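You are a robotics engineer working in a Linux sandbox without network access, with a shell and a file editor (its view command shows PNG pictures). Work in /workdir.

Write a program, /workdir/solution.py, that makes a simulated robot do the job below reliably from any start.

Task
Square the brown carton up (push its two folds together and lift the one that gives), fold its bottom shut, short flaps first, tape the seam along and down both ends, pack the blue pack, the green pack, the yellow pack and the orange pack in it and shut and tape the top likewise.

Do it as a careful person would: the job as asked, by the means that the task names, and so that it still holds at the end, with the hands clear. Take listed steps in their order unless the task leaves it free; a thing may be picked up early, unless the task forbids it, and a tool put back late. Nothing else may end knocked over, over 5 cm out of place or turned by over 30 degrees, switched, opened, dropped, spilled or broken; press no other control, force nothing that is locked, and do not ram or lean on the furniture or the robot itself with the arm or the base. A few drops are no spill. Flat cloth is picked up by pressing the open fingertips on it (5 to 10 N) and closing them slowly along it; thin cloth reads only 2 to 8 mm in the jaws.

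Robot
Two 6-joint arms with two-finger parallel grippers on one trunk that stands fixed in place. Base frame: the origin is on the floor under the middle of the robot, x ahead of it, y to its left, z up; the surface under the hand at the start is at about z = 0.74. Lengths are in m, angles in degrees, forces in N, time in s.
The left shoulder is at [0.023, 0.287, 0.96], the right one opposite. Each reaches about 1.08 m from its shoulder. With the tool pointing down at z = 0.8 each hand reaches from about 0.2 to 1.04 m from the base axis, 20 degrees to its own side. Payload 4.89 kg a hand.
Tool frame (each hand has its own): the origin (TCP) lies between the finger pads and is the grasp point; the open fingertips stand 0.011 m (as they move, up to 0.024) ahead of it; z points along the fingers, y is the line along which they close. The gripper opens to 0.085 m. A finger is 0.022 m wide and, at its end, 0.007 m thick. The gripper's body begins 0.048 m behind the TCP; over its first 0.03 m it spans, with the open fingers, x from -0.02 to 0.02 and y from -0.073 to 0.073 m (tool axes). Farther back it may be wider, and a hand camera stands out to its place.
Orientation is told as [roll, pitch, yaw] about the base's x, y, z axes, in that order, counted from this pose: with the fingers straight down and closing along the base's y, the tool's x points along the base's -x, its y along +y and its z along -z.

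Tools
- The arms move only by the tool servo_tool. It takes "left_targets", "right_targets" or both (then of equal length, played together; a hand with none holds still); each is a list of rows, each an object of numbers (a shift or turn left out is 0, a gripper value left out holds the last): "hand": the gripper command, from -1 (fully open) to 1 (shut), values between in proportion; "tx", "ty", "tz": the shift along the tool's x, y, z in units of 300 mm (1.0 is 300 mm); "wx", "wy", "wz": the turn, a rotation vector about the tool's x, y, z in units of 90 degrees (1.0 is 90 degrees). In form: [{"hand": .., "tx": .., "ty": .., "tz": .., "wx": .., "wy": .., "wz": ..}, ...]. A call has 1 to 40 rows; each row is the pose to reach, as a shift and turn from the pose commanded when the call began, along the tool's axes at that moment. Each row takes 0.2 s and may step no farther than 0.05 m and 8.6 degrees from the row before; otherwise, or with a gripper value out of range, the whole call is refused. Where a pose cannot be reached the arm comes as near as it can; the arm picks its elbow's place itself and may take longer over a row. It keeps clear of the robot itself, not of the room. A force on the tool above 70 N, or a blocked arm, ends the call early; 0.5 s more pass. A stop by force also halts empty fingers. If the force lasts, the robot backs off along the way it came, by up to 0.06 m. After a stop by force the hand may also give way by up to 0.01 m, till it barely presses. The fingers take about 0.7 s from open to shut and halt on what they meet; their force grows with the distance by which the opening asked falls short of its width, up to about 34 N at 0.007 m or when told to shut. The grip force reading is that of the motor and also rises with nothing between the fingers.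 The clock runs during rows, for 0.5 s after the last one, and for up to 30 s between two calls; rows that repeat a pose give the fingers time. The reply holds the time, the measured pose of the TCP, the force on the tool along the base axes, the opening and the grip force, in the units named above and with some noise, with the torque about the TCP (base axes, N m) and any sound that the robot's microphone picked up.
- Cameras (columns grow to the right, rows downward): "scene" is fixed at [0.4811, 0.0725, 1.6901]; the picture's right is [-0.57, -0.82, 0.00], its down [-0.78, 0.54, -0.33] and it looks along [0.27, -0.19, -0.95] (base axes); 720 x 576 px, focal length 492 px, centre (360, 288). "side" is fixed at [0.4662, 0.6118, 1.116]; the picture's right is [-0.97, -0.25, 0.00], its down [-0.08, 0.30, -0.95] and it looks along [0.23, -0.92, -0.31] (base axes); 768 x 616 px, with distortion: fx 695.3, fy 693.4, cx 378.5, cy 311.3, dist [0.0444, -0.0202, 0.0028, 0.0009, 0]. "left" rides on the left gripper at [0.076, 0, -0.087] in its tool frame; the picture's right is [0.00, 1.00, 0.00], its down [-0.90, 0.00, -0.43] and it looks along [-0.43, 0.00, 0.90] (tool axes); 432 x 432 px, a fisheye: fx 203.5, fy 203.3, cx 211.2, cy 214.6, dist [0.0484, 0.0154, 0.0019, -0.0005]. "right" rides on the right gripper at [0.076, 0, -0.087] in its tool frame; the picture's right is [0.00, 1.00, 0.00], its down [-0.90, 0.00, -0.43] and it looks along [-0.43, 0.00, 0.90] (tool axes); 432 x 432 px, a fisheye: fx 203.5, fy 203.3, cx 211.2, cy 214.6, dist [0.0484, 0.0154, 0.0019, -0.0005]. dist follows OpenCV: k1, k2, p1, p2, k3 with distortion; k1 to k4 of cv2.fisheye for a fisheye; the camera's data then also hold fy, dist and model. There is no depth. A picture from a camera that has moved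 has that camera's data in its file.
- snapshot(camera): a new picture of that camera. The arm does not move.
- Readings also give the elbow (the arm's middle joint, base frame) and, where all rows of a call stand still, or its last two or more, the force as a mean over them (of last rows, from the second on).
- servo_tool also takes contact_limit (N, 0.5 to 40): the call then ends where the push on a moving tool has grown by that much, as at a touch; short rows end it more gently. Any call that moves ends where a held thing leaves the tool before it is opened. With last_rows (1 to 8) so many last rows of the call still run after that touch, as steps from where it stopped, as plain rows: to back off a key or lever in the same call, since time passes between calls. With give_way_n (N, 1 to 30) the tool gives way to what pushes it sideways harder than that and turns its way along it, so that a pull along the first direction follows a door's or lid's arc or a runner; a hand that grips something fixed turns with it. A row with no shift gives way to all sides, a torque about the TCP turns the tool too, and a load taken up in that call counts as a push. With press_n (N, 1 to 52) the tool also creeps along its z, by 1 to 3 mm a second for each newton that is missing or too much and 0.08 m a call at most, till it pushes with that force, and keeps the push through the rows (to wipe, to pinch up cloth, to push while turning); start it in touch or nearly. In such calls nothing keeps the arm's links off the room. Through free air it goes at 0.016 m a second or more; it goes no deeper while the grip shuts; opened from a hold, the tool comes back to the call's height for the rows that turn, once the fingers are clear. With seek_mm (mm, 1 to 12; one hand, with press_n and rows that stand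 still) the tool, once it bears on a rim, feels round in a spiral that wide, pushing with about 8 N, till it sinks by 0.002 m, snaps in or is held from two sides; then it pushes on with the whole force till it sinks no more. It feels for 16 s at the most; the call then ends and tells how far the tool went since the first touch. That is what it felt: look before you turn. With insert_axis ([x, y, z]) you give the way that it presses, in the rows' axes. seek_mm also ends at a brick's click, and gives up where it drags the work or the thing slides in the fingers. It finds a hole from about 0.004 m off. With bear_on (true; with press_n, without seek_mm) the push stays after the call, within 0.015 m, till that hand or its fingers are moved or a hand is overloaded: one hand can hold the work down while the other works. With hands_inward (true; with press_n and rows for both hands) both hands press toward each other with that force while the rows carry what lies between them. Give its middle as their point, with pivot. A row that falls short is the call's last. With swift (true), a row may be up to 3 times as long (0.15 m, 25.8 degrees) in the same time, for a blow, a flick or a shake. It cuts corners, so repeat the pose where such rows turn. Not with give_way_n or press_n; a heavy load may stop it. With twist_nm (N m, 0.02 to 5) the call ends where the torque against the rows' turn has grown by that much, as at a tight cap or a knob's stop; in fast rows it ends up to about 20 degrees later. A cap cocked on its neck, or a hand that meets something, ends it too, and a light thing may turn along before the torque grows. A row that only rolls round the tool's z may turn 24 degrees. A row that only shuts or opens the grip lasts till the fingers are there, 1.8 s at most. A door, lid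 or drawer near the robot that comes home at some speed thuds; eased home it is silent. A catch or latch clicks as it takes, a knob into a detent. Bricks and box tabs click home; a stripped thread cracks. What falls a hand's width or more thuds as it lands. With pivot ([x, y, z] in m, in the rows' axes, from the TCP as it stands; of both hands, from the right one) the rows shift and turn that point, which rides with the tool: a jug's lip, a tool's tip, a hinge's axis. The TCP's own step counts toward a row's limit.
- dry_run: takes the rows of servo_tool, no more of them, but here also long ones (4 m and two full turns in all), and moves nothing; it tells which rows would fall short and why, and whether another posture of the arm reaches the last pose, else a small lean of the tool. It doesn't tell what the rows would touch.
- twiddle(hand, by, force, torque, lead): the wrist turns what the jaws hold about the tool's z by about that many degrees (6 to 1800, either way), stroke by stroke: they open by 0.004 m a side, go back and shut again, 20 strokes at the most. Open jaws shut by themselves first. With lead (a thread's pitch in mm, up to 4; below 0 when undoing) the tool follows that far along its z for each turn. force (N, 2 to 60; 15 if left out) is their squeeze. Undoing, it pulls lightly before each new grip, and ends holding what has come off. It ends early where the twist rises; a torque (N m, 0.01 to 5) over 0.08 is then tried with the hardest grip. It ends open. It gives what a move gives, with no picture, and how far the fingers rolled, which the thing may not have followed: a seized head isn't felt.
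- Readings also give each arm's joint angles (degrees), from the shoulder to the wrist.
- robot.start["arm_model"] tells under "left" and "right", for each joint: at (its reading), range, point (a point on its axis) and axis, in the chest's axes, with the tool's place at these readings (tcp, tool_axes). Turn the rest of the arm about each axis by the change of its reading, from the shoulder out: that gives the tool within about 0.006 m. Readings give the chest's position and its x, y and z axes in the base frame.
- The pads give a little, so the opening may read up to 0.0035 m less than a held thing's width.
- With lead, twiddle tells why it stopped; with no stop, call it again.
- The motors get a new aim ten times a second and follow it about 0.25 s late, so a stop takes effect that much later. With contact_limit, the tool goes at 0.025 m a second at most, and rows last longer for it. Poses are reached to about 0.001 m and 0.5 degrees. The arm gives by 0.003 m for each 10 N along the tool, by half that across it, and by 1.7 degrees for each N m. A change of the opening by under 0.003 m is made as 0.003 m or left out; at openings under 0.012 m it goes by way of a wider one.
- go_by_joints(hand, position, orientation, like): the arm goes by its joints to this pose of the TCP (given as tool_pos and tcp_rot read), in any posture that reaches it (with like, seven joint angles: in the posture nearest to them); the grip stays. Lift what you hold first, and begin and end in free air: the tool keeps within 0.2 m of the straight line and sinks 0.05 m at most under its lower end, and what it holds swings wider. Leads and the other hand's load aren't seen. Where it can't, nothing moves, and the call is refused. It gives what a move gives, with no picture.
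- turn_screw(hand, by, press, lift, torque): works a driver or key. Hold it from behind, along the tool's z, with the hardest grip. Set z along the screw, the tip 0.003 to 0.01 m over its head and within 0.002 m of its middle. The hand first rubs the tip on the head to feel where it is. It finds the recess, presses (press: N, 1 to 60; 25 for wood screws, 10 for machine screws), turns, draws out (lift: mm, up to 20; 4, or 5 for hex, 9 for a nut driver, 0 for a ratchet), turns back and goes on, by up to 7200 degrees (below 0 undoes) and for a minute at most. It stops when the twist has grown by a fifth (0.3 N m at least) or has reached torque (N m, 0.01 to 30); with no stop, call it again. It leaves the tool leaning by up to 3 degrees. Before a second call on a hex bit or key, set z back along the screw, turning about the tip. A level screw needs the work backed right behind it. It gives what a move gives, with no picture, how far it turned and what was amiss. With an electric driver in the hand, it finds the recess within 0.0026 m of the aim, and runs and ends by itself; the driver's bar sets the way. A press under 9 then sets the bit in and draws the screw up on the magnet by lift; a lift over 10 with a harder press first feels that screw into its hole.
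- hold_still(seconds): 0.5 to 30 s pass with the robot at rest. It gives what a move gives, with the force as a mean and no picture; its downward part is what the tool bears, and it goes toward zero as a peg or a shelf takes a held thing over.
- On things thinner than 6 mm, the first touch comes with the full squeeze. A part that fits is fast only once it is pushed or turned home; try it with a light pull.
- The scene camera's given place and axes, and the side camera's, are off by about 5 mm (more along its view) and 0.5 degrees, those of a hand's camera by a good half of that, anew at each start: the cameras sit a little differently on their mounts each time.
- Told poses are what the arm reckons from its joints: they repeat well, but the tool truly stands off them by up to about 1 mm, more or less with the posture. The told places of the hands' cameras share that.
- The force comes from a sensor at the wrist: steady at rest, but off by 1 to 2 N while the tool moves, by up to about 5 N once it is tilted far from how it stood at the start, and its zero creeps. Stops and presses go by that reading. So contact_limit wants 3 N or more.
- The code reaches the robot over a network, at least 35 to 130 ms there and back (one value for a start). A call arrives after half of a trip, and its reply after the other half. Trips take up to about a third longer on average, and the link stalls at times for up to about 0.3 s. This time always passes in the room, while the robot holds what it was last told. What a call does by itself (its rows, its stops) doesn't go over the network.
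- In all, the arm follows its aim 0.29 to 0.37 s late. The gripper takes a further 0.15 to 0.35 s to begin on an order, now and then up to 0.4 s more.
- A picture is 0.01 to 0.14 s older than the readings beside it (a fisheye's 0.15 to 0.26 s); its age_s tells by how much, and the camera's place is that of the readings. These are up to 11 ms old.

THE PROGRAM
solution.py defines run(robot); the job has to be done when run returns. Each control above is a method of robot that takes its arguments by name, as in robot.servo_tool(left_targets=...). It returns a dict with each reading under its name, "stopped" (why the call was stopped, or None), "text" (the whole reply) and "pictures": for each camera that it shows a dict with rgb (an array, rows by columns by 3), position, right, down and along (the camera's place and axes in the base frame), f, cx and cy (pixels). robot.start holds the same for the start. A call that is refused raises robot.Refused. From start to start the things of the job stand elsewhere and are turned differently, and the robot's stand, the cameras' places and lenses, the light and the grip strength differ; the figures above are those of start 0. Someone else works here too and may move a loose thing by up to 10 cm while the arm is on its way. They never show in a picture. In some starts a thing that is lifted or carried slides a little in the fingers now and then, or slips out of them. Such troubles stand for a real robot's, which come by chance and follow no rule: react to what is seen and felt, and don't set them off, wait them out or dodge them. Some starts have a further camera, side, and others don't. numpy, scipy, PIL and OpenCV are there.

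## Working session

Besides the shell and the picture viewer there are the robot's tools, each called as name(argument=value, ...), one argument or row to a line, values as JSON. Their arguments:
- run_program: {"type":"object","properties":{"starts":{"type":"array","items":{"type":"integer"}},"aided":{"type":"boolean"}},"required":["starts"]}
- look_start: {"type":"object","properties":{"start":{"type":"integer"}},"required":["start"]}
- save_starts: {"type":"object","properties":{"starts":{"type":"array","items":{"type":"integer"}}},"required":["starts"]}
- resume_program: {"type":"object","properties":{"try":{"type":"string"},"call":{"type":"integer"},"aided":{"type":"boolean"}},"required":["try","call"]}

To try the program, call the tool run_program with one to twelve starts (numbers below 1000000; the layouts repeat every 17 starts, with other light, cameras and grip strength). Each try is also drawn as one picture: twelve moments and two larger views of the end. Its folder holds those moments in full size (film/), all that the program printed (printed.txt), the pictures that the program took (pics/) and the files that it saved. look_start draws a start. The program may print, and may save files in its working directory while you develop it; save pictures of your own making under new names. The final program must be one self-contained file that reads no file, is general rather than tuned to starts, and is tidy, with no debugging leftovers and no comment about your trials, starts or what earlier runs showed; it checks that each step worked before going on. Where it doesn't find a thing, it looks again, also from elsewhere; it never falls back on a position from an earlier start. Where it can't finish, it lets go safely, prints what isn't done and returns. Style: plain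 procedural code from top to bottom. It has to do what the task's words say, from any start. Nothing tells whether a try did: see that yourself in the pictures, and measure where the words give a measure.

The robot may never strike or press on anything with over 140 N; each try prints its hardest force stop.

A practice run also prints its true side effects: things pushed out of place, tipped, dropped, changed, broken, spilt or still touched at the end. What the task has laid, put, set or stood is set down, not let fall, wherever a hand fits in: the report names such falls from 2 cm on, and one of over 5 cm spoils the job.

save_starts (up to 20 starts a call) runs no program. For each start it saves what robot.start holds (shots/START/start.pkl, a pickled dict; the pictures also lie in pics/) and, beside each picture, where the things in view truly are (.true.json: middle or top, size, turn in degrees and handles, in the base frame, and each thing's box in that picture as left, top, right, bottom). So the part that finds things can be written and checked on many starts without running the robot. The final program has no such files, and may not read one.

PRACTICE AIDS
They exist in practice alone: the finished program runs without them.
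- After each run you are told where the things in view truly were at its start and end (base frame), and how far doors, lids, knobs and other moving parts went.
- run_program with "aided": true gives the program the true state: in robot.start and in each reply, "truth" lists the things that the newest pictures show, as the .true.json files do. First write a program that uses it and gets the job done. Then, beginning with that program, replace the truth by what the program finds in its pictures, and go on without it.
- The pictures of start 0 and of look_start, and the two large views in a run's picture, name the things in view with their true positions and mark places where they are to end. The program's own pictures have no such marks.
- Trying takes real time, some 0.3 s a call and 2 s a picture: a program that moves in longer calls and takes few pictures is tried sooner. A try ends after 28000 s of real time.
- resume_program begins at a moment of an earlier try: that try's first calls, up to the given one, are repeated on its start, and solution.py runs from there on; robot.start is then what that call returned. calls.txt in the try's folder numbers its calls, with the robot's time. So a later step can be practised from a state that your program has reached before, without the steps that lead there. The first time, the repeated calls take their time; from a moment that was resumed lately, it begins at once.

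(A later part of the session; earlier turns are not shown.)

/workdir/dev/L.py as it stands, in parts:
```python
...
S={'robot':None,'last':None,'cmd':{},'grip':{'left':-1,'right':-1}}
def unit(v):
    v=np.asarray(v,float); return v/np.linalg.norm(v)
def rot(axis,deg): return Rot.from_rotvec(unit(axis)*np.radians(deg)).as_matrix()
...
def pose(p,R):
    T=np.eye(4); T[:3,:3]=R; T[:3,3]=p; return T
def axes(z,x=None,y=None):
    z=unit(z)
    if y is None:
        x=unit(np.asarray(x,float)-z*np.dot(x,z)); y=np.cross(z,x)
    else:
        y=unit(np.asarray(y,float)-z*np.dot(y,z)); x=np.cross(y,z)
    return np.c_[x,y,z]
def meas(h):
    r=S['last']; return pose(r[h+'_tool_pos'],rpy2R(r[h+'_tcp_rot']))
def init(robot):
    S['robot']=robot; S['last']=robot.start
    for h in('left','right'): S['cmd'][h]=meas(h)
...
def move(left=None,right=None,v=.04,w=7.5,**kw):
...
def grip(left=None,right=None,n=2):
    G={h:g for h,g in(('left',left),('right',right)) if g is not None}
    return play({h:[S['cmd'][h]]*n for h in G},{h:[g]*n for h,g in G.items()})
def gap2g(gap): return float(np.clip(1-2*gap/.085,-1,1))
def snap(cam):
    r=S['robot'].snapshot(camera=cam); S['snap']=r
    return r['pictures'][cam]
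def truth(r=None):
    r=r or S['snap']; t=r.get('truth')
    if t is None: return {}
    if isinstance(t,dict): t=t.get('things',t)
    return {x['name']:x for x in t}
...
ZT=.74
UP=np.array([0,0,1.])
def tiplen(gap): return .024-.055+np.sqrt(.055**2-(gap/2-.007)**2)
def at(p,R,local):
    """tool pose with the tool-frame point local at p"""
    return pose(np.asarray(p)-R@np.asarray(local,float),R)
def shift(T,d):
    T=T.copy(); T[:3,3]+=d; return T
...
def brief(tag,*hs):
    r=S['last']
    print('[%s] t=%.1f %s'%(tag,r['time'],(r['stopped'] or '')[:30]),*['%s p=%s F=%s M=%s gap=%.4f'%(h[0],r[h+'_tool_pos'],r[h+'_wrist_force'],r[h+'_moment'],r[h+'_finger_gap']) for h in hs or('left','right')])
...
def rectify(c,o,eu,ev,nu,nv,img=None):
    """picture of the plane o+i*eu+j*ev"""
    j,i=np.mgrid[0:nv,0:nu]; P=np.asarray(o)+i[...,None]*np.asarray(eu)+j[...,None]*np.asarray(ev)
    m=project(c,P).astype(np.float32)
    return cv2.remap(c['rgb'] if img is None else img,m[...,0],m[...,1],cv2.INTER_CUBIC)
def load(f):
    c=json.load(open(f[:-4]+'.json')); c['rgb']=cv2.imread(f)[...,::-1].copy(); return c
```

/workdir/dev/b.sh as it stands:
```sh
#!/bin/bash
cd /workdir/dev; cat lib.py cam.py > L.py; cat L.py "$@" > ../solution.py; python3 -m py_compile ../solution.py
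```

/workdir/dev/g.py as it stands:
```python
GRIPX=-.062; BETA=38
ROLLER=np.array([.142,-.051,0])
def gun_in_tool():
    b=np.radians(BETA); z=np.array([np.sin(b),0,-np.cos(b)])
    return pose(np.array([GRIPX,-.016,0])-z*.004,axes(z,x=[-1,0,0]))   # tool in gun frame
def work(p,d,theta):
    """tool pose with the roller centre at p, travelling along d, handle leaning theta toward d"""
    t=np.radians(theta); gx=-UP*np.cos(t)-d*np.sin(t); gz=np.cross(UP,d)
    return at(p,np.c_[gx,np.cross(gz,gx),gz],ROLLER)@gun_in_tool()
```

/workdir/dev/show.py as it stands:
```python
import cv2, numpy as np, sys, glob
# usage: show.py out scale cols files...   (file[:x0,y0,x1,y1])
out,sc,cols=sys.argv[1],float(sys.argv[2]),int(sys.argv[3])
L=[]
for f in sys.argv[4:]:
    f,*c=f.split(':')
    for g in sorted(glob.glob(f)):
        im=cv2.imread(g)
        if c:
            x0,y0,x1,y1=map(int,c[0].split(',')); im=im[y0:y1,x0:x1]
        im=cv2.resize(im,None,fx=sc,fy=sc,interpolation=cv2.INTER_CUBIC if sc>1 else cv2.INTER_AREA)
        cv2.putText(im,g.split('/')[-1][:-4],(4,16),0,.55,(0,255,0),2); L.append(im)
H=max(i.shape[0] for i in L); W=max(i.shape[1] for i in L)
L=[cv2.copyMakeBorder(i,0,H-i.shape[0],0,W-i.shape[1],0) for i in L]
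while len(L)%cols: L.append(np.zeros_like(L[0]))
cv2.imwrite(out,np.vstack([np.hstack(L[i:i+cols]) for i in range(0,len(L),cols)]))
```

resume_program(
  try="006_start3",
  call=19,
)

```text
start 3: the program ran to its end; ended at 62 s after 32 calls; force stops 0; side effects: pk carton left is still touched; pk carton left top is still touched; pk gun is still touched; picture: runs/007_start3/film.png
truly, at the start (base frame, m): brown carton middle [0.714, -0.076, 0.742], turned -88.0 degrees; blue pack middle [0.682, 0.174, 0.757], turned -83.0 degrees; brown carton inside top [0.672, -0.077, 0.818], turned -88.0 degrees; green pack middle [0.806, 0.1, 0.755], turned 136.0 degrees; yellow pack middle [0.885, 0.236, 0.753], turned -180.0 degrees; orange pack middle [0.774, 0.201, 0.754], turned 86.0 degrees; brown carton back bottom flap middle [0.633, -0.229, 0.751], turned to 0.0 degrees (shut 90.0, open 0.0); brown carton right bottom flap middle [0.638, -0.259, 0.744], turned to -0.0 degrees (shut 90.0, open 0.0); brown carton back wall middle [0.72, -0.226, 0.751], turned to 178.0 degrees (shut 90.0, open 0.0); brown carton right wall middle [0.721, -0.256, 0.744], turned to 2.0 degrees (shut 90.0, open 0.0); brown carton front bottom flap middle [0.628, -0.079, 0.742], turned to 0.0 degrees (shut 90.0, open 0.0); brown carton left bottom flap middle [0.631, -0.049, 0.748], turned to 0.0 degrees (shut 90.0, open 0.0); brown carton back top flap middle [0.806, -0.222, 0.751], turned to 0.0 degrees (shut 90.0, open 0.0); brown carton right top flap middle [0.803, -0.253, 0.744], turned to -0.0 degrees (shut 90.0, open 0.0); brown carton left wall middle [0.713, -0.046, 0.748], turned to 2.0 degrees (shut 90.0, open 0.0); brown carton front top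 flap middle [0.801, -0.073, 0.742], turned to 0.0 degrees (shut 90.0, open 0.0)
truly, at the end (base frame, m): blue pack middle [0.682, 0.174, 0.757], turned -83.0 degrees; brown carton inside top [0.672, -0.077, 0.818], turned -88.0 degrees; green pack middle [0.806, 0.1, 0.755], turned 136.0 degrees; yellow pack middle [0.885, 0.236, 0.753], turned -180.0 degrees; orange pack middle [0.774, 0.201, 0.754], turned 86.0 degrees; brown carton left wall middle [0.713, -0.046, 0.748], turned to 2.0 degrees (shut 90.0, open 0.0); brown carton left top flap middle [0.796, -0.043, 0.748], turned to 0.3 degrees (shut 90.0, open 0.0); red tape gun middle [0.735, -0.208, 0.95], turned 179.0 degrees; brown carton left bottom flap middle [0.631, -0.049, 0.748], turned to 0.0 degrees (shut 90.0, open 0.0); brown carton front top flap middle [0.801, -0.073, 0.742], turned to 0.1 degrees (shut 90.0, open 0.0); brown carton front bottom flap middle [0.628, -0.079, 0.742], turned to 0.1 degrees (shut 90.0, open 0.0); brown carton back wall middle [0.72, -0.226, 0.751], turned to 178.0 degrees (shut 90.0, open 0.0); brown carton back top flap middle [0.806, -0.223, 0.751], turned to 0.4 degrees (shut 90.0, open 0.0); brown carton back bottom flap middle [0.633, -0.229, 0.751], turned to 0.0 degrees (shut 90.0, open 0.0); brown carton right wall middle [0.721, -0.256, 0.744], turned to 2.0 degrees (shut 90.0, open 0.0); brown carton right top flap middle [0.803, -0.253, 0.744], turned to -0.0 degrees (shut 90.0, open 0.0)
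truly, parts that move: brown carton back bottom flap turns from 90 (shut) to 0 (open) degrees: 0 at the start, 0 to 0 on the way, 0 at the end; brown carton right bottom flap turns from 90 (shut) to 0 (open) degrees: -0 at the start, -0 to -0 on the way, -0 at the end; brown carton back wall turns from 90 (shut) to 0 (open) degrees: 178 at the start, 178 to 178 on the way, 178 at the end; brown carton right wall turns from 90 (shut) to 0 (open) degrees: 2 at the start, 2 to 2 on the way, 2 at the end; brown carton front bottom flap turns from 90 (shut) to 0 (open) degrees: 0 at the start, 0 to 0.1 on the way, 0.1 at the end; brown carton left bottom flap turns from 90 (shut) to 0 (open) degrees: 0 at the start, 0 to 0 on the way, 0 at the end; brown carton back top flap turns from 90 (shut) to 0 (open) degrees: 0 at the start, 0 to 0.5 on the way, 0.4 at the end; brown carton right top flap turns from 90 (shut) to 0 (open) degrees: -0 at the start, -0.1 to -0 on the way, -0 at the end
  STOP stopped in row 9 (left hand): the force on the tool changed by as much
[hold] t=31.3 stopped in row 9 (left hand):  l p=[0.7208, 0.0031, 0.7611] F=[-1.0, 0.3, 3.0] M=[0.07, -0.01, 0.0] gap=0.0852
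[free] t=31.3 stopped in row 9 (left hand):  r p=[0.7616, -0.2227, 0.9856] F=[1.8, -0.6, -3.3] M=[-0.07, 0.39, 0.19] gap=0.0219
  STOP stopped in row 9 (right hand): the force on the tool changed by as muc
[touch] t=35.3 stopped in row 9 (right hand): r p=[0.7621, -0.2228, 0.9696] F=[1.7, -0.7, -1.3] M=[-0.05, 0.19, 0.14] gap=0.0219
[ 0.8001 -0.219   0.7637]
[0.79] t=36.6  r p=[0.7527, -0.2234, 0.9694] F=[1.6, -0.6, 0.2] M=[0.04, 0.17, 0.15] gap=0.0219
[0.77] t=38.3  r p=[0.7322, -0.2232, 0.9694] F=[2.6, -0.6, 3.2] M=[0.04, -0.11, 0.15] gap=0.0219
[0.74] t=40.4  r p=[0.7026, -0.2231, 0.9692] F=[2.2, -0.3, 3.2] M=[0.03, -0.16, 0.09] gap=0.0219
[0.71] t=42.4  r p=[0.6726, -0.2236, 0.9694] F=[2.3, -0.3, 2.9] M=[0.09, -0.13, 0.13] gap=0.0219
[0.01] t=43.9  r p=[0.6623, -0.2228, 0.9785] F=[2.1, -1.1, -4.5] M=[0.1, 0.39, 0.23] gap=0.0219
[0.03] t=46.0  r p=[0.6425, -0.2234, 0.9995] F=[1.1, -0.4, -4.1] M=[0.03, 0.31, 0.09] gap=0.0219
[0.05] t=48.0  r p=[0.622, -0.2231, 1.0189] F=[1.9, -0.8, -4.3] M=[0.07, 0.38, 0.19] gap=0.0219
[0] t=50.5  r p=[0.6947, -0.2231, 1.02] F=[0.8, -0.7, -3.8] M=[-0.03, 0.21, 0.05] gap=0.0219

[-10] t=52.2  r p=[0.7304, -0.2228, 1.0104] F=[1.7, -0.2, -4.3] M=[0.0, 0.17, 0.12] gap=0.0219

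[-20] t=53.9  r p=[0.7626, -0.2231, 0.9955] F=[1.5, -0.5, -3.8] M=[-0.01, 0.08, 0.08] gap=0.0219

[-30] t=55.6  r p=[0.7935, -0.2234, 0.9745] F=[1.7, -0.4, -3.1] M=[-0.11, -0.01, 0.09] gap=0.0219

[-40] t=57.3  r p=[0.8197, -0.2236, 0.9484] F=[1.9, -0.3, -4.1] M=[0.03, 0.0, 0.11] gap=0.0219

[away] t=62.0  r p=[0.7535, -0.223, 1.014] F=[2.1, -0.5, -4.0] M=[0.03, 0.06, 0.13] gap=0.0219
```

```bash
cd /workdir; R=$(ls -d runs/* | tail -1); python3 dev/show.py dev/v.png 1.3 5 "$R/pics/*side.png:330,280,630,520"
```

```text
(no output)
```

View /workdir/dev/v.png

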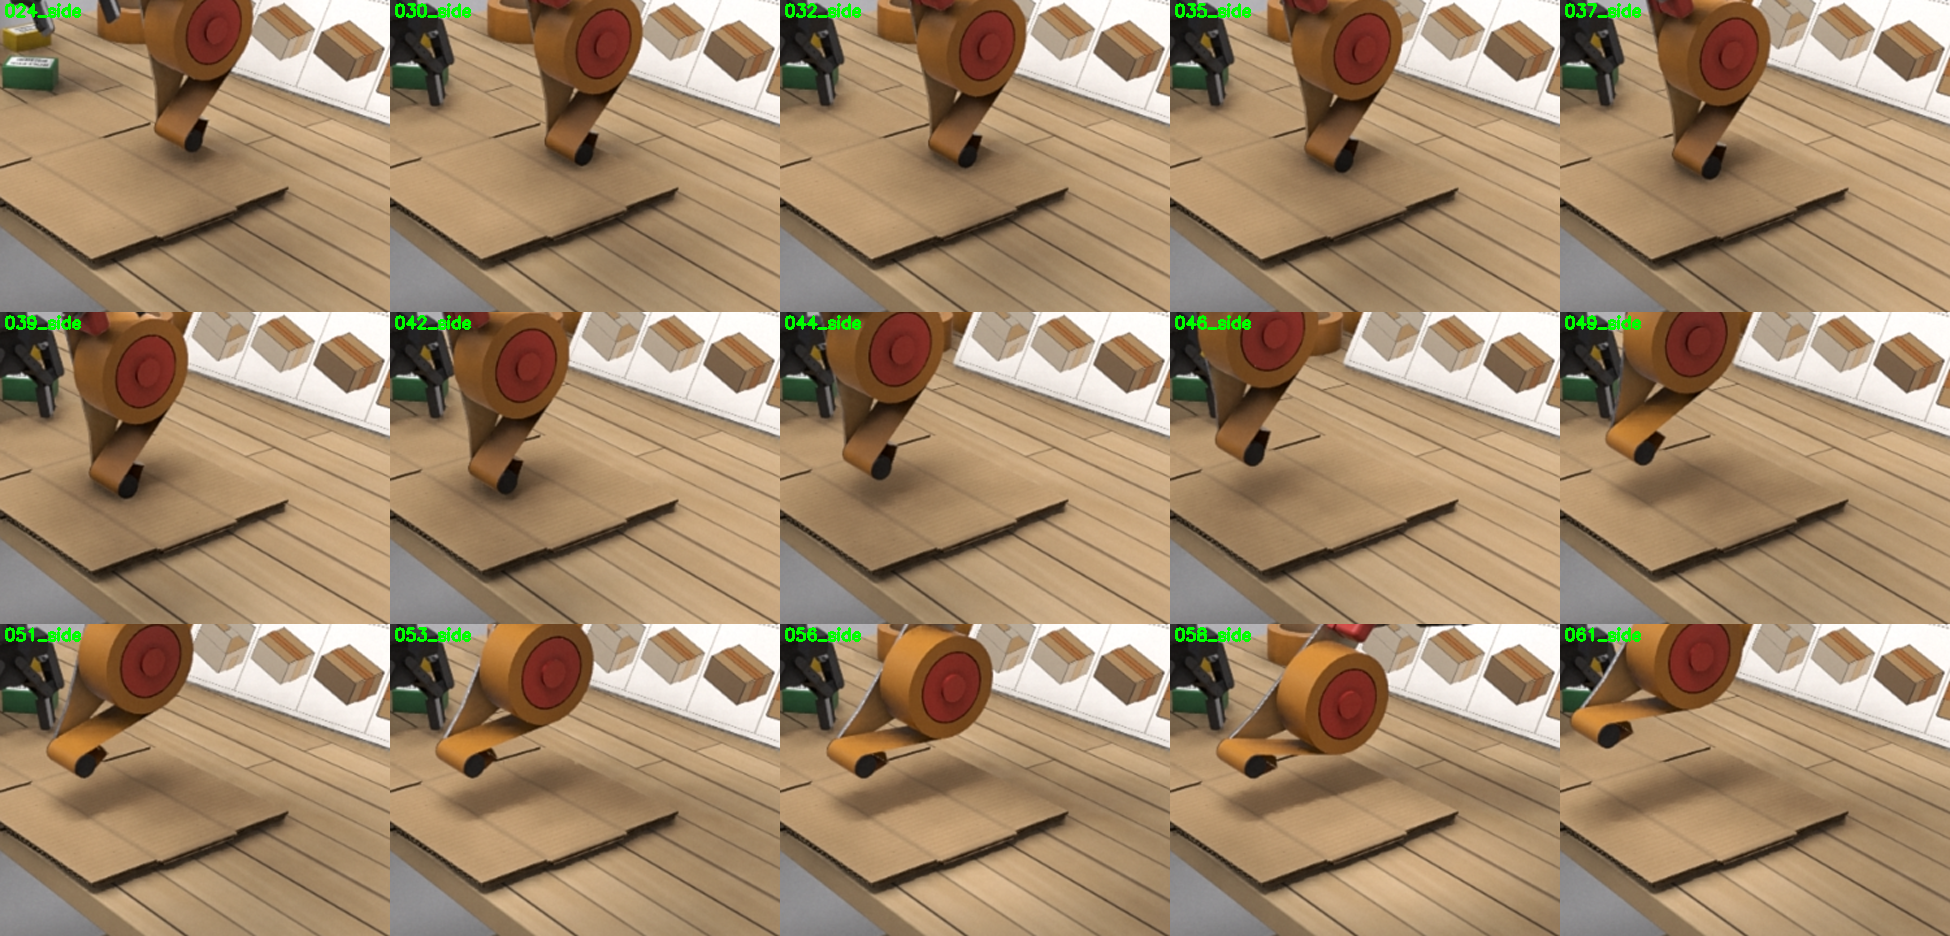

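```bash
cd /workdir; cat > dev/e6.py <<'E'
def run(robot):
    init(robot)
    d=np.array([-1.,0,0])
    RL=axes([0,-.5,-.85],x=[0,-1,0])
    move(left=at([.72,.015,.77],RL,[0,0,.011]))
    move(left=at([.72,.015,.745],RL,[0,0,.011]),v=.004); brief('hold','left')
    def roller(): return (meas('right')@np.linalg.inv(gun_in_tool())@[*ROLLER,1])[:3]
    for y,th,x0,z in ((-.22,35,.8,.755),(-.06,10,.75,.753)):
        move(right=work([x0,y,.78],d,th),v=.02)
        move(right=work([x0,y,z],d,th),v=.002); brief('touch','right'); print(roller()); snap('side')
        for dx in (.01,.04,.08):
            move(right=work([x0-dx,y,z],d,th),v=.005); brief(dx,'right'); print(roller())
        snap('side')
        move(right=work([x0-.1,y,.8],d,th),v=.005); brief('up','right'); snap('side'); snap('left')
E
dev/b.sh g.py e6.py
```

```text
(no output)
```

resume_program(
  try="006_start3",
  call=19,
)

```text
start 3: the program ran to its end; ended at 60 s after 22 calls; force stops 0; side effects: pk carton left is still touched; pk carton left top is still touched; pk gun is still touched; picture: runs/008_start3/film.png
truly, at the start (base frame, m): brown carton middle [0.714, -0.076, 0.742], turned -88.0 degrees; blue pack middle [0.682, 0.174, 0.757], turned -83.0 degrees; brown carton inside top [0.672, -0.077, 0.818], turned -88.0 degrees; green pack middle [0.806, 0.1, 0.755], turned 136.0 degrees; yellow pack middle [0.885, 0.236, 0.753], turned -180.0 degrees; orange pack middle [0.774, 0.201, 0.754], turned 86.0 degrees; brown carton back bottom flap middle [0.633, -0.229, 0.751], turned to 0.0 degrees (shut 90.0, open 0.0); brown carton right bottom flap middle [0.638, -0.259, 0.744], turned to -0.0 degrees (shut 90.0, open 0.0); brown carton back wall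 middle [0.72, -0.226, 0.751], turned to 178.0 degrees (shut 90.0, open 0.0); brown carton right wall middle [0.721, -0.256, 0.744], turned to 2.0 degrees (shut 90.0, open 0.0); brown carton front bottom flap middle [0.628, -0.079, 0.742], turned to 0.0 degrees (shut 90.0, open 0.0); brown carton left bottom flap middle [0.631, -0.049, 0.748], turned to 0.0 degrees (shut 90.0, open 0.0); brown carton back top flap middle [0.806, -0.222, 0.751], turned to 0.0 degrees (shut 90.0, open 0.0); brown carton right top flap middle [0.803, -0.253, 0.744], turned to -0.0 degrees (shut 90.0, open 0.0); brown carton left wall middle [0.713, -0.046, 0.748], turned to 2.0 degrees (shut 90.0, open 0.0); brown carton front top flap middle [0.801, -0.073, 0.742], turned to 0.0 degrees (shut 90.0, open 0.0)
truly, at the end (base frame, m): blue pack middle [0.682, 0.174, 0.757], turned -83.0 degrees; brown carton inside top [0.672, -0.077, 0.818], turned -88.0 degrees; green pack middle [0.806, 0.1, 0.755], turned 136.0 degrees; yellow pack middle [0.885, 0.236, 0.753], turned -180.0 degrees; orange pack middle [0.774, 0.201, 0.754], turned 86.0 degrees; brown carton left wall middle [0.713, -0.046, 0.748], turned to 2.0 degrees (shut 90.0, open 0.0); red tape gun middle [0.679, -0.049, 0.945], turned -3.0 degrees; brown carton left top flap middle [0.796, -0.043, 0.748], turned to 0.2 degrees (shut 90.0, open 0.0); brown carton left bottom flap middle [0.631, -0.049, 0.748], turned to 0.0 degrees (shut 90.0, open 0.0); brown carton front top flap middle [0.801, -0.073, 0.742], turned to 0.0 degrees (shut 90.0, open 0.0); brown carton front bottom flap middle [0.628, -0.079, 0.742], turned to 0.2 degrees (shut 90.0, open 0.0); brown carton back wall middle [0.72, -0.226, 0.751], turned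 to 178.0 degrees (shut 90.0, open 0.0); brown carton back top flap middle [0.806, -0.223, 0.751], turned to 0.4 degrees (shut 90.0, open 0.0); brown carton back bottom flap middle [0.634, -0.229, 0.751], turned to 0.0 degrees (shut 90.0, open 0.0); brown carton right wall middle [0.721, -0.256, 0.744], turned to 2.0 degrees (shut 90.0, open 0.0); brown carton right top flap middle [0.803, -0.253, 0.744], turned to 0.0 degrees (shut 90.0, open 0.0)
truly, parts that move: brown carton back bottom flap turns from 90 (shut) to 0 (open) degrees: 0 at the start, 0 to 0 on the way, 0 at the end; brown carton right bottom flap turns from 90 (shut) to 0 (open) degrees: -0 at the start, -0 to -0 on the way, -0 at the end; brown carton back wall turns from 90 (shut) to 0 (open) degrees: 178 at the start, 178 to 178 on the way, 178 at the end; brown carton right wall turns from 90 (shut) to 0 (open) degrees: 2 at the start, 2 to 2 on the way, 2 at the end; brown carton front bottom flap turns from 90 (shut) to 0 (open) degrees: 0 at the start, 0 to 0.2 on the way, 0.2 at the end; brown carton left bottom flap turns from 90 (shut) to 0 (open) degrees: 0 at the start, 0 to 0 on the way, 0 at the end; brown carton back top flap turns from 90 (shut) to 0 (open) degrees: 0 at the start, 0 to 0.5 on the way, 0.4 at the end; brown carton right top flap turns from 90 (shut) to 0 (open) degrees: -0 at the start, -0.1 to -0 on the way, 0 at the end
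[hold] t=31.2  l p=[0.7209, 0.0202, 0.7613] F=[-4.5, 0.5, 14.2] M=[0.13, 0.01, 0.08] gap=0.0855
[touch] t=35.9  r p=[0.7106, -0.2239, 0.9493] F=[0.5, -0.6, 5.9] M=[0.03, -0.31, 0.19] gap=0.0219
[ 0.8056 -0.2205  0.7627]
[0.01] t=37.2  r p=[0.7017, -0.2239, 0.9478] F=[2.4, -0.6, 4.1] M=[0.0, -0.62, 0.14] gap=0.0219
[ 0.7981 -0.221   0.7619]
[0.04] t=39.1  r p=[0.6712, -0.2237, 0.9477] F=[2.6, -0.3, 4.6] M=[0.04, -0.62, 0.21] gap=0.0219
[ 0.768  -0.2206  0.762 ]
[0.08] t=41.5  r p=[0.6315, -0.2234, 0.9476] F=[3.1, -0.4, 5.0] M=[-0.01, -0.69, 0.17] gap=0.0219
[ 0.7285 -0.2205  0.762 ]
[up] t=44.4  r p=[0.611, -0.2229, 0.989] F=[1.3, -1.0, -4.4] M=[0.06, 0.38, 0.16] gap=0.0219
[touch] t=51.1  r p=[0.7493, -0.064, 0.9756] F=[-0.4, -0.4, 22.1] M=[0.22, 0.39, 0.06] gap=0.0219
[ 0.7529 -0.0592  0.7663]
[0.01] t=52.4  r p=[0.7404, -0.0637, 0.9751] F=[3.4, 0.2, 20.8] M=[0.39, -0.27, 0.22] gap=0.0219
[ 0.7492 -0.058   0.7659]
[0.04] t=54.3  r p=[0.7116, -0.0644, 0.9745] F=[5.2, -0.1, 21.7] M=[0.26, -0.81, 0.24] gap=0.0225
[ 0.7243 -0.0595  0.7655]
[0.08] t=56.7  r p=[0.6713, -0.0636, 0.9743] F=[4.5, 0.2, 19.7] M=[0.22, -0.78, 0.18] gap=0.0225
[ 0.6835 -0.0588  0.7653]
[up] t=59.8  r p=[0.649, -0.0629, 1.0094] F=[1.6, -0.8, -4.3] M=[0.05, 0.3, 0.14] gap=0.0219
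```

```bash
cd /workdir; R=$(ls -d runs/* | tail -1); python3 dev/show.py dev/v.png 1.5 3 "$R/pics/0[3-9]*side.png:270,280,630,520"
```

```text
(no output)
```

View /workdir/dev/v.png

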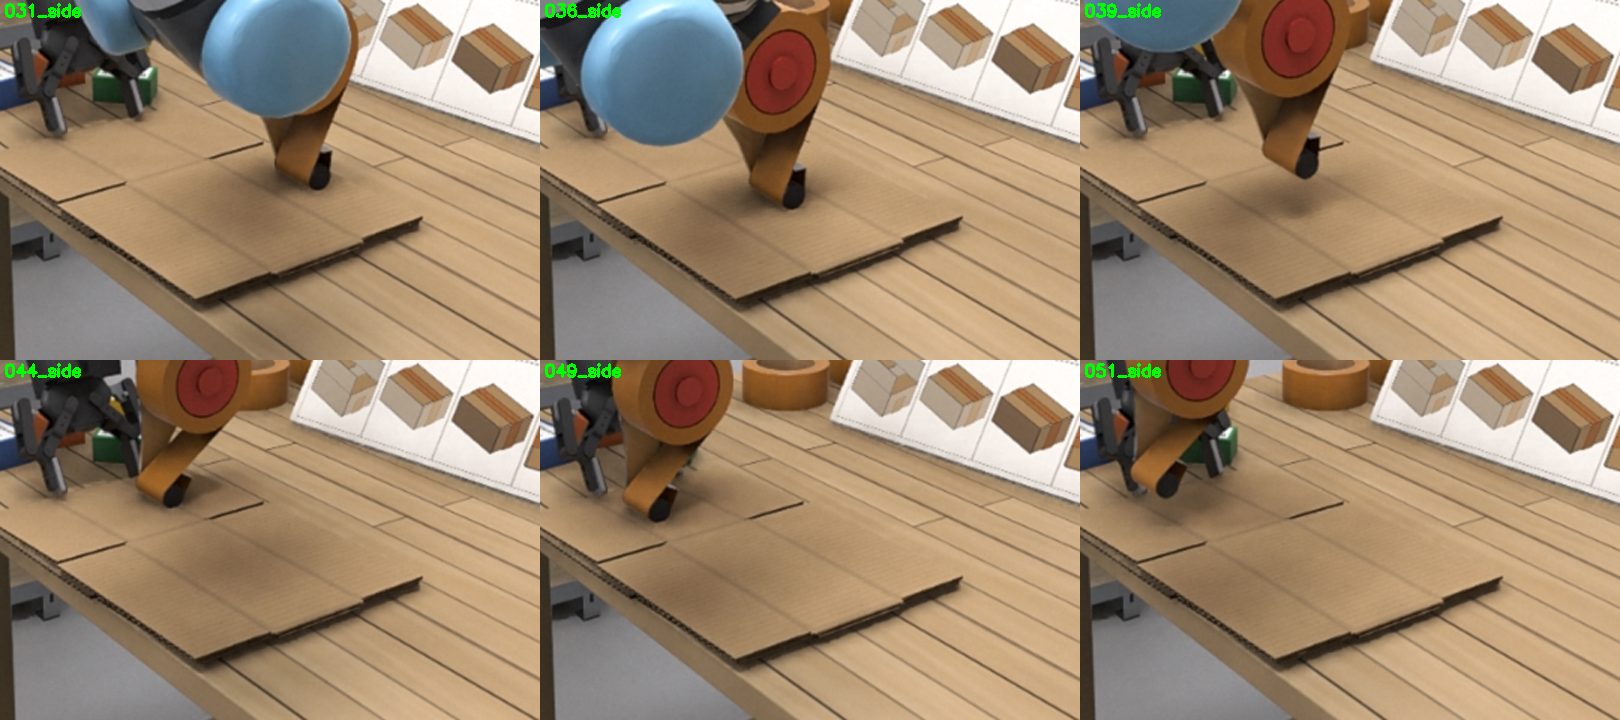

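```bash
cd /workdir
cd dev; cat > t.py <<'E'
from L import *
import pickle
out=[]
for i in range(17):
    st=pickle.load(open(f'../shots/{i}/start.pkl','rb')); c=st['pictures']['scene']; s=.0025
    im=rectify(c,[1.25,.42,ZT],[0,-s,0],[-s,0,0],470,320)
    for x in np.arange(.5,1.21,.1): v=int((1.25-x)/s); cv2.line(im,(0,v),(12,v),(0,255,0)); cv2.putText(im,'%.1f'%x,(14,v+4),0,.35,(0,255,0))
    for y in np.arange(-.7,.41,.1): u=int((.42-y)/s); cv2.line(im,(u,310),(u,320),(0,255,0)); cv2.putText(im,'%.1f'%y,(u-12,306),0,.35,(0,255,0))
    cv2.putText(im,str(i),(430,25),0,.8,(0,255,0),2); out.append(im)
out=[out[i] for i in (0,1,2,3,4,6,7,9,10,11,15,16)]
cv2.imwrite('v.png',np.vstack([np.hstack(out[i:i+4]) for i in range(0,12,4)])[...,::-1])
E
python3 t.py
```

```text
(no output)
```

View /workdir/dev/v.png

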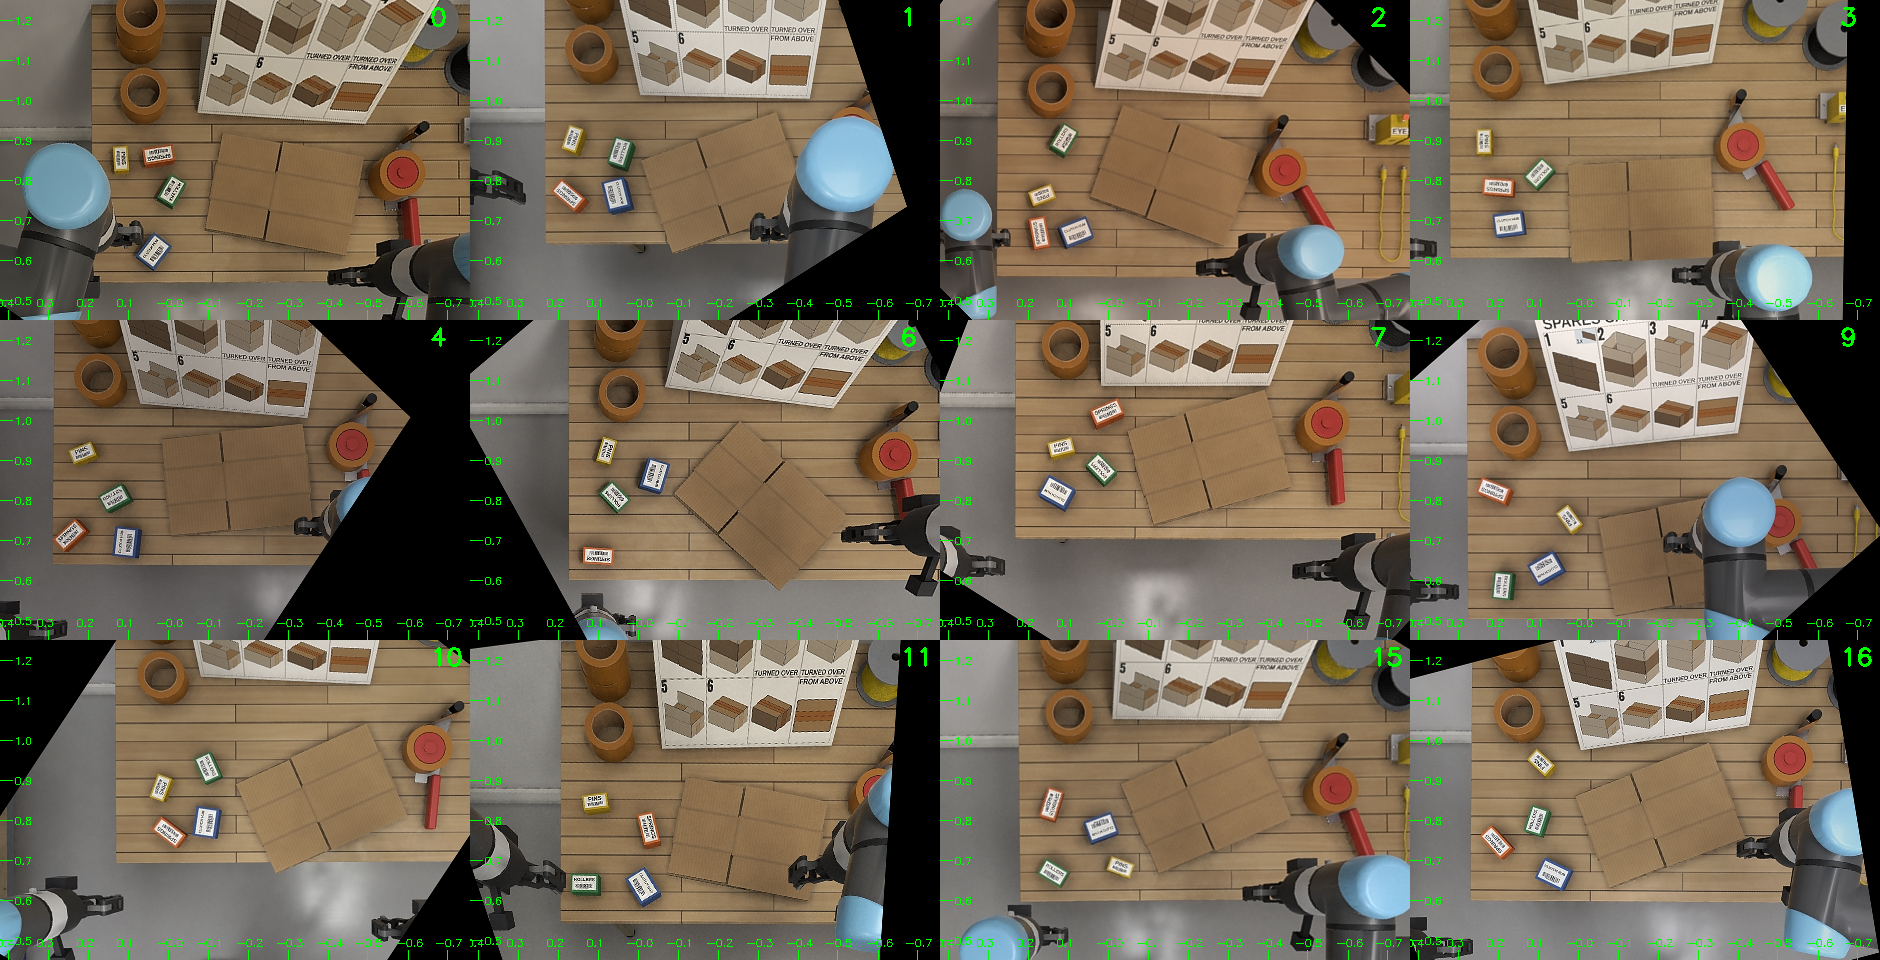

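```bash
cd /workdir
cat > dev/p.py <<'E'
HL,HW,HH,FL=.1085,.0785,.048,.076
def boxframe(T):
    """columns u,v,w; origin box centre (from truth)"""
    A=[];B=[]
    for e,s in(('bottom',-1),('top',1)):
        for n,p in(('front',[0,s*.048,-.0768]),('back',[0,s*.048,.0768]),('left',[-.1068,s*.0435,0]),('right',[.1068,s*.0435,0])):
            t=T.get(f'brown carton {n} {e} flap')
            if t: A.append(p); B.append(t['pivot'])
    for n,p in(('',[0,0,-.0768]),(' back wall',[0,0,.0768]),(' left wall',[-.1068,0,0]),(' right wall',[.1068,0,0])):
        t=T.get('brown carton'+n)
        if t: A.append(p); B.append(t['centre'])
    A=np.array(A);B=np.array(B); R=Rot.align_vectors(B-B.mean(0),A-A.mean(0))[0].as_matrix()
    F=pose(B.mean(0)-R@A.mean(0),R); print('  box',F[:3,3],'u',R[:,0],'v',R[:,1],'res %.4f'%abs(A@R.T+F[:3,3]-B).max(),len(A))
    return F
def angles(tag):
    T={}
    for c in('scene','side'): snap(c); T.update(truth())
    print('  <%s>'%tag,{n.replace('brown carton ','').replace(' flap','').replace(' bottom','B').replace(' top','T'):t['now'] for n,t in T.items() if 'now' in t and abs(t['now'])>.5 and n[-9:] not in('back wall','left wall')})
    return T
def open_tube(robot,o,a,slide=.06,top=147):
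    u=np.array([np.cos(a),np.sin(a),0]); gap=.05; tl=tiplen(gap)
    grip(left=gap2g(gap),right=gap2g(gap))
    def Lp(uu,z,t):
        t=np.radians(t); return at(o+u*uu+UP*(z+.022*np.sin(t)),axes(u*np.sin(t)-UP*np.cos(t),x=-u),[-.011,0,tl])
    def Rp(uu,z,t):
        t=np.radians(t); return at(o+u*uu+UP*z,axes(u*np.sin(t)-UP*np.cos(t),x=u),[-.011,0,tl-.008])
    sl=lambda deg: slide*np.clip((deg-50)/35,0,1)
    def arc(deg,pre):
        b=np.radians(deg); P=np.array([.105+.149*np.cos(b),.003+.149*np.sin(b)]); d=unit(P-[-.105,.003])
        k=np.clip((deg-70)/15,0,1); d=unit(d*(1-k)+k*np.array([.2,1])); P=P-d*pre
        return Rp(P[0]+sl(deg),P[1],np.clip((deg-10)*.55,0,45))
    move(left=Lp(-.115,.12,0),right=Rp(.262,.12,0))
    move(left=Lp(-.115,.001,0),right=Rp(.262,.009,0),v=.02)
    move(left=Lp(-.100,.001,0),right=Rp(.241,.009,0),v=.003)
    D=(10,20,35,50,60,70,80,86)
    move(right=[arc(d,.011 if d<30 else .004 if d<60 else 0) for d in D],left=[Lp(-.102+sl(d),.001,np.clip((d-50)*.6,0,20)) for d in D],v=.01); brief('open'); angles('open')
    move(left=[shift(S['cmd']['left'],-u*.05+UP*.05),shift(S['cmd']['left'],-u*.25+UP*.22)])
    move(right=[arc(d,.003) for d in(100,115,130,top)],v=.01); brief('over','right'); angles('over')
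    move(right=[arc(d,-.003) for d in(130,115,100,90)],v=.01)
    move(right=[shift(S['cmd']['right'],UP*.03),Rp(.3,.28,0)],v=.02)
def flip(c,a,hw,g0,dg,c2,yaw=0,alpha=30,gap=.06,rad=.155):
    f=np.cross(UP,a); tl=tiplen(gap); al=np.radians(alpha); g=np.radians(g0); e=-UP*np.cos(g)-f*np.sin(g)
    H=lambda s,out: at(c+s*a*(hw+out),axes(-s*a*np.sin(al)+e*np.cos(al),x=s*a),[-.011,0,tl])
    grip(left=gap2g(gap),right=gap2g(gap))
    move(left=[shift(H(-1,.03),UP*.18),H(-1,.02)],right=[shift(H(1,.03),UP*.18),H(1,.02)])
    move(left=H(-1,-.004),right=H(1,-.004),v=.005); brief('squeeze')
    def M(p,k): R=rot(UP,yaw*k)@rot(a,-dg*k); return pose(p-R@c,R)
    up=lambda k:np.r_[(c+(c2-c)*k)[:2],ZT+rad]
    Ms=[M(up(0),0)]+[M(up(k),k) for k in np.linspace(0,1,16)[1:]]
    move(left=[m@H(-1,-.004) for m in Ms],right=[m@H(1,-.004) for m in Ms],v=.02); brief('flipped')
    m=M(c2,1); move(left=m@H(-1,-.004),right=m@H(1,-.004),v=.006); brief('down')
    move(left=m@H(-1,.025),right=m@H(1,.025),v=.006)
    move(left=shift(m@H(-1,.04),UP*.18),right=shift(m@H(1,.04),UP*.18))
def fold_pose(h,inw,phi,r,tilt,gap):
    p,t=np.radians(phi),np.radians(tilt); n=-inw*np.cos(p)+UP*np.sin(p)
    R=axes(inw*np.sin(t)-UP*np.cos(t),x=-inw)
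    return at(h+r*(inw*np.sin(p)+UP*np.cos(p))+n*(.002+.011*abs(n@R[:,0])),R,[0,0,tiplen(gap)])
E
cat > dev/e7.py <<'E'
def run(robot):
    init(robot)
    T=truth(robot.start); c=T['brown carton']
    open_tube(robot,np.array([*c['centre'][:2],ZT]),np.radians(c['yaw']))
    F=boxframe(angles('free')); c=F[:3,3]; a=unit(F[:3,0]*[1,1,0])
    flip(c,a,HL,-70,90,np.array([.74,-.12,ZT+.124]),yaw=0)
    F=boxframe(angles('stood')); c=F[:3,3]; a=unit(F[:3,0]*[1,1,0]); gap=.04
    grip(left=gap2g(gap),right=gap2g(gap))
    P=lambda s,phi,r=.052: fold_pose(c+s*a*.1068+UP*.0435,-s*a,phi,r,20,gap)
    move(left=[shift(P(-1,-20),UP*.06),P(-1,-20)],right=[shift(P(1,-20),UP*.06),P(1,-20)])
    for a0,top in ((0,90),(30,145)):
        A=np.linspace(a0,top,8)
        move(left=[P(-1,x) for x in A],right=[P(1,x) for x in A],v=.01); brief(top); angles(top)
        A=np.linspace(top,a0+20,6)
        move(left=[P(-1,x) for x in A],right=[P(1,x) for x in A],v=.01); angles('rel')
    move(left=shift(P(-1,20),UP*.1),right=shift(P(1,20),UP*.1)); boxframe(angles('free'))
E
dev/b.sh g.py p.py e7.py
```

```text
(no output)
```

run_program(
  starts=[3],
  aided=true,
)

```text
start 3: the program ran to its end; ended at 65 s after 41 calls; force stops 0; side effects: none; picture: runs/009_start3/film.png
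truly, at the start (base frame, m): brown carton middle [0.714, -0.076, 0.742], turned -88.0 degrees; blue pack middle [0.682, 0.174, 0.757], turned -83.0 degrees; brown carton inside top [0.672, -0.077, 0.818], turned -88.0 degrees; green pack middle [0.806, 0.1, 0.755], turned 136.0 degrees; yellow pack middle [0.885, 0.236, 0.753], turned -180.0 degrees; orange pack middle [0.774, 0.201, 0.754], turned 86.0 degrees; brown carton back bottom flap middle [0.633, -0.229, 0.751], turned to 0.0 degrees (shut 90.0, open 0.0); brown carton right bottom flap middle [0.638, -0.259, 0.744], turned to -0.0 degrees (shut 90.0, open 0.0); brown carton back wall middle [0.72, -0.226, 0.751], turned to 178.0 degrees (shut 90.0, open 0.0); brown carton right wall middle [0.721, -0.256, 0.744], turned to 2.0 degrees (shut 90.0, open 0.0); brown carton front bottom flap middle [0.628, -0.079, 0.742], turned to 0.0 degrees (shut 90.0, open 0.0); brown carton left bottom flap middle [0.631, -0.049, 0.748], turned to 0.0 degrees (shut 90.0, open 0.0); brown carton back top flap middle [0.806, -0.222, 0.751], turned to 0.0 degrees (shut 90.0, open 0.0); brown carton right top flap middle [0.803, -0.253, 0.744], turned to -0.0 degrees (shut 90.0, open 0.0); brown carton left wall middle [0.713, -0.046, 0.748], turned to 2.0 degrees (shut 90.0, open 0.0); brown carton front top flap middle [0.801, -0.073, 0.742], turned to 0.0 degrees (shut 90.0, open 0.0)
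truly, at the end (base frame, m): brown carton middle [0.661, -0.122, 0.864], turned -87.0 degrees; blue pack middle [0.682, 0.174, 0.757], turned -83.0 degrees; brown carton inside top [0.738, -0.118, 0.906], turned -87.0 degrees; green pack middle [0.806, 0.1, 0.755], turned 136.0 degrees; yellow pack middle [0.885, 0.236, 0.753], turned -180.0 degrees; orange pack middle [0.774, 0.201, 0.754], turned 86.0 degrees; brown carton left bottom flap middle [0.734, -0.049, 0.918], turned to 74.5 degrees (shut 90.0, open 0.0); brown carton right bottom flap middle [0.742, -0.189, 0.917], turned to 76.8 degrees (shut 90.0, open 0.0); brown carton back bottom flap middle [0.815, -0.117, 0.95], turned to 0.0 degrees (shut 90.0, open 0.0); brown carton front bottom flap middle [0.661, -0.122, 0.95], turned to 0.2 degrees (shut 90.0, open 0.0); brown carton right wall middle [0.743, -0.226, 0.864], turned to 89.2 degrees (shut 90.0, open 0.0); brown carton left wall middle [0.733, -0.012, 0.864], turned to 89.2 degrees (shut 90.0, open 0.0); brown carton back wall middle [0.815, -0.117, 0.864], turned to 90.8 degrees (shut 90.0, open 0.0); brown carton right top flap middle [0.743, -0.226, 0.782], turned to -0.0 degrees (shut 90.0, open 0.0); brown carton left top flap middle [0.733, -0.012, 0.782], turned to -0.0 degrees (shut 90.0, open 0.0); brown carton front top flap middle [0.662, -0.122, 0.778], turned to 0.6 degrees (shut 90.0, open 0.0)
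truly, parts that move: brown carton back bottom flap turns from 90 (shut) to 0 (open) degrees: 0 at the start, 0 to 0 on the way, 0 at the end; brown carton right bottom flap turns from 90 (shut) to 0 (open) degrees: -0 at the start, -0 to 144.7 on the way, 76.8 at the end; brown carton back wall turns from 90 (shut) to 0 (open) degrees: 178 at the start, 44.9 to 178 on the way, 90.8 at the end; brown carton right wall turns from 90 (shut) to 0 (open) degrees: 2 at the start, 2 to 135.1 on the way, 89.2 at the end; brown carton front bottom flap turns from 90 (shut) to 0 (open) degrees: 0 at the start, 0 to 0.2 on the way, 0.2 at the end; brown carton left bottom flap turns from 90 (shut) to 0 (open) degrees: 0 at the start, 0 to 140.6 on the way, 74.5 at the end; brown carton back top flap turns from 90 (shut) to 0 (open) degrees: 0 at the start, -0.1 to 0.2 on the way, 0 at the end; brown carton right top flap turns from 90 (shut) to 0 (open) degrees: -0 at the start, -0 to -0 on the way, -0 at the end
[open] t=14.2  l p=[0.7116, -0.0144, 0.7638] F=[-0.1, 6.4, -1.0] M=[-0.19, 0.03, -0.02] gap=0.0504 r p=[0.7204, -0.2514, 0.9113] F=[1.5, -2.7, 5.4] M=[-0.36, 0.11, -0.02] gap=0.0504
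  <open> {'right wall': 89.7}
[over] t=21.8  r p=[0.7185, -0.1201, 0.8628] F=[-2.1, -24.2, 59.4] M=[-0.81, 0.64, 0.21] gap=0.0519
  <over> {'right wall': 135.1}
  STOP stopped in row 4 (right hand): the held thing left the tool; the comma
  <free> {'right wall': 83.8}
  box [ 0.7177 -0.1186  0.8181] u [ 0.0314 -0.9992 -0.0249] v [ 0.9995  0.0315 -0.0016] res 0.0077 10
[squeeze] t=35.0  l p=[0.7042, 0.007, 0.8227] F=[-2.2, 10.0, 0.9] M=[0.33, -0.01, 0.34] gap=0.0609 r p=[0.7104, -0.2466, 0.8226] F=[1.5, -10.9, -0.6] M=[-0.08, 0.01, 0.04] gap=0.0609
[flipped] t=39.6  l p=[0.7407, 0.0065, 0.9058] F=[-1.6, 10.9, 0.1] M=[0.12, -0.13, -0.01] gap=0.0609 r p=[0.7473, -0.2472, 0.9055] F=[0.7, -10.5, -0.6] M=[-0.07, 0.04, 0.08] gap=0.0609
[down] t=41.6  l p=[0.741, 0.0068, 0.8753] F=[-1.9, 11.4, 1.4] M=[0.17, -0.37, 0.09] gap=0.0609 r p=[0.7474, -0.2467, 0.8755] F=[1.4, -9.3, 2.0] M=[-0.02, 0.07, 0.14] gap=0.0609
  <stood> {'right wall': 89.6}
  box [ 0.7388 -0.12    0.864 ] u [ 0.0321 -0.9995 -0.    ] v [-0.0005 -0.     -1.    ] res 0.0008 10
[90] t=52.6  l p=[0.7372, -0.0579, 0.9377] F=[-0.9, 3.0, 4.1] M=[0.1, -0.04, 0.07] gap=0.0405 r p=[0.7406, -0.1836, 0.9369] F=[0.1, -3.5, 4.1] M=[0.01, 0.09, 0.02] gap=0.0408
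  <90> {'rightB': 86.4, 'leftB': 85.3, 'right wall': 89.6}
  <rel> {'leftB': 43.1, 'rightB': 43.4, 'right wall': 89.6}
[145] t=60.0  l p=[0.7364, -0.0468, 0.8959] F=[-0.2, -1.4, 3.5] M=[0.06, -0.07, 0.08] gap=0.0405 r p=[0.7403, -0.1934, 0.8948] F=[1.5, 1.6, 3.8] M=[0.01, 0.17, 0.04] gap=0.0405
  <145> {'rightB': 144.7, 'leftB': 140.6, 'right wall': 89.4}
  <rel> {'leftB': 74.5, 'rightB': 76.8, 'right wall': 89.2, 'frontT': 0.6}
  <free> {'leftB': 74.5, 'rightB': 76.8, 'right wall': 89.2, 'frontT': 0.6}
  box [ 0.738  -0.1192  0.864 ] u [ 0.0427 -0.9991 -0.0007] v [-0.0003  0.0006 -1.    ] res 0.0011 11
```

```bash
cd /workdir; R=$(ls -d runs/* | tail -1); head -9 $R/printed.txt | cut -c1-200; tail -1 $R/calls.txt; python3 dev/show.py dev/v.png .8 5 "$R/pics/0[1-9]*side.png:200,170,650,540" "$R/pics/[1-9]*side.png:200,170,650,540"
```

```text
[open] t=14.2  l p=[0.7116, -0.0144, 0.7638] F=[-0.1, 6.4, -1.0] M=[-0.19, 0.03, -0.02] gap=0.0504 r p=[0.7204, -0.2514, 0.9113] F=[1.5, -2.7, 5.4] M=[-0.36, 0.11, -0.02] gap=0.0504
  <open> {'right wall': 89.7}
[over] t=21.8  r p=[0.7185, -0.1201, 0.8628] F=[-2.1, -24.2, 59.4] M=[-0.81, 0.64, 0.21] gap=0.0519
  <over> {'right wall': 135.1}
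  STOP stopped in row 4 (right hand): the held thing left the tool; the comma
  <free> {'right wall': 83.8}
  box [ 0.7177 -0.1186  0.8181] u [ 0.0314 -0.9992 -0.0249] v [ 0.9995  0.0315 -0.0016] res 0.0077 10
[squeeze] t=35.0  l p=[0.7042, 0.007, 0.8227] F=[-2.2, 10.0, 0.9] M=[0.33, -0.01, 0.34] gap=0.0609 r p=[0.7104, -0.2466, 0.8226] F=[1.5, -10.9, -0.6] M=[-0.08, 0.01, 0.04] gap=0.0609
[flipped] t=39.6  l p=[0.7407, 0.0065, 0.9058] F=[-1.6, 10.9, 0.1] M=[0.12, -0.13, -0.01] gap=0.0609 r p=[0.7473, -0.2472, 0.9055] F=[0.7, -10.5, -0.6] M=[-0.07, 0.04, 0.08] gap=0.0609
41 65.2 s snapshot
```

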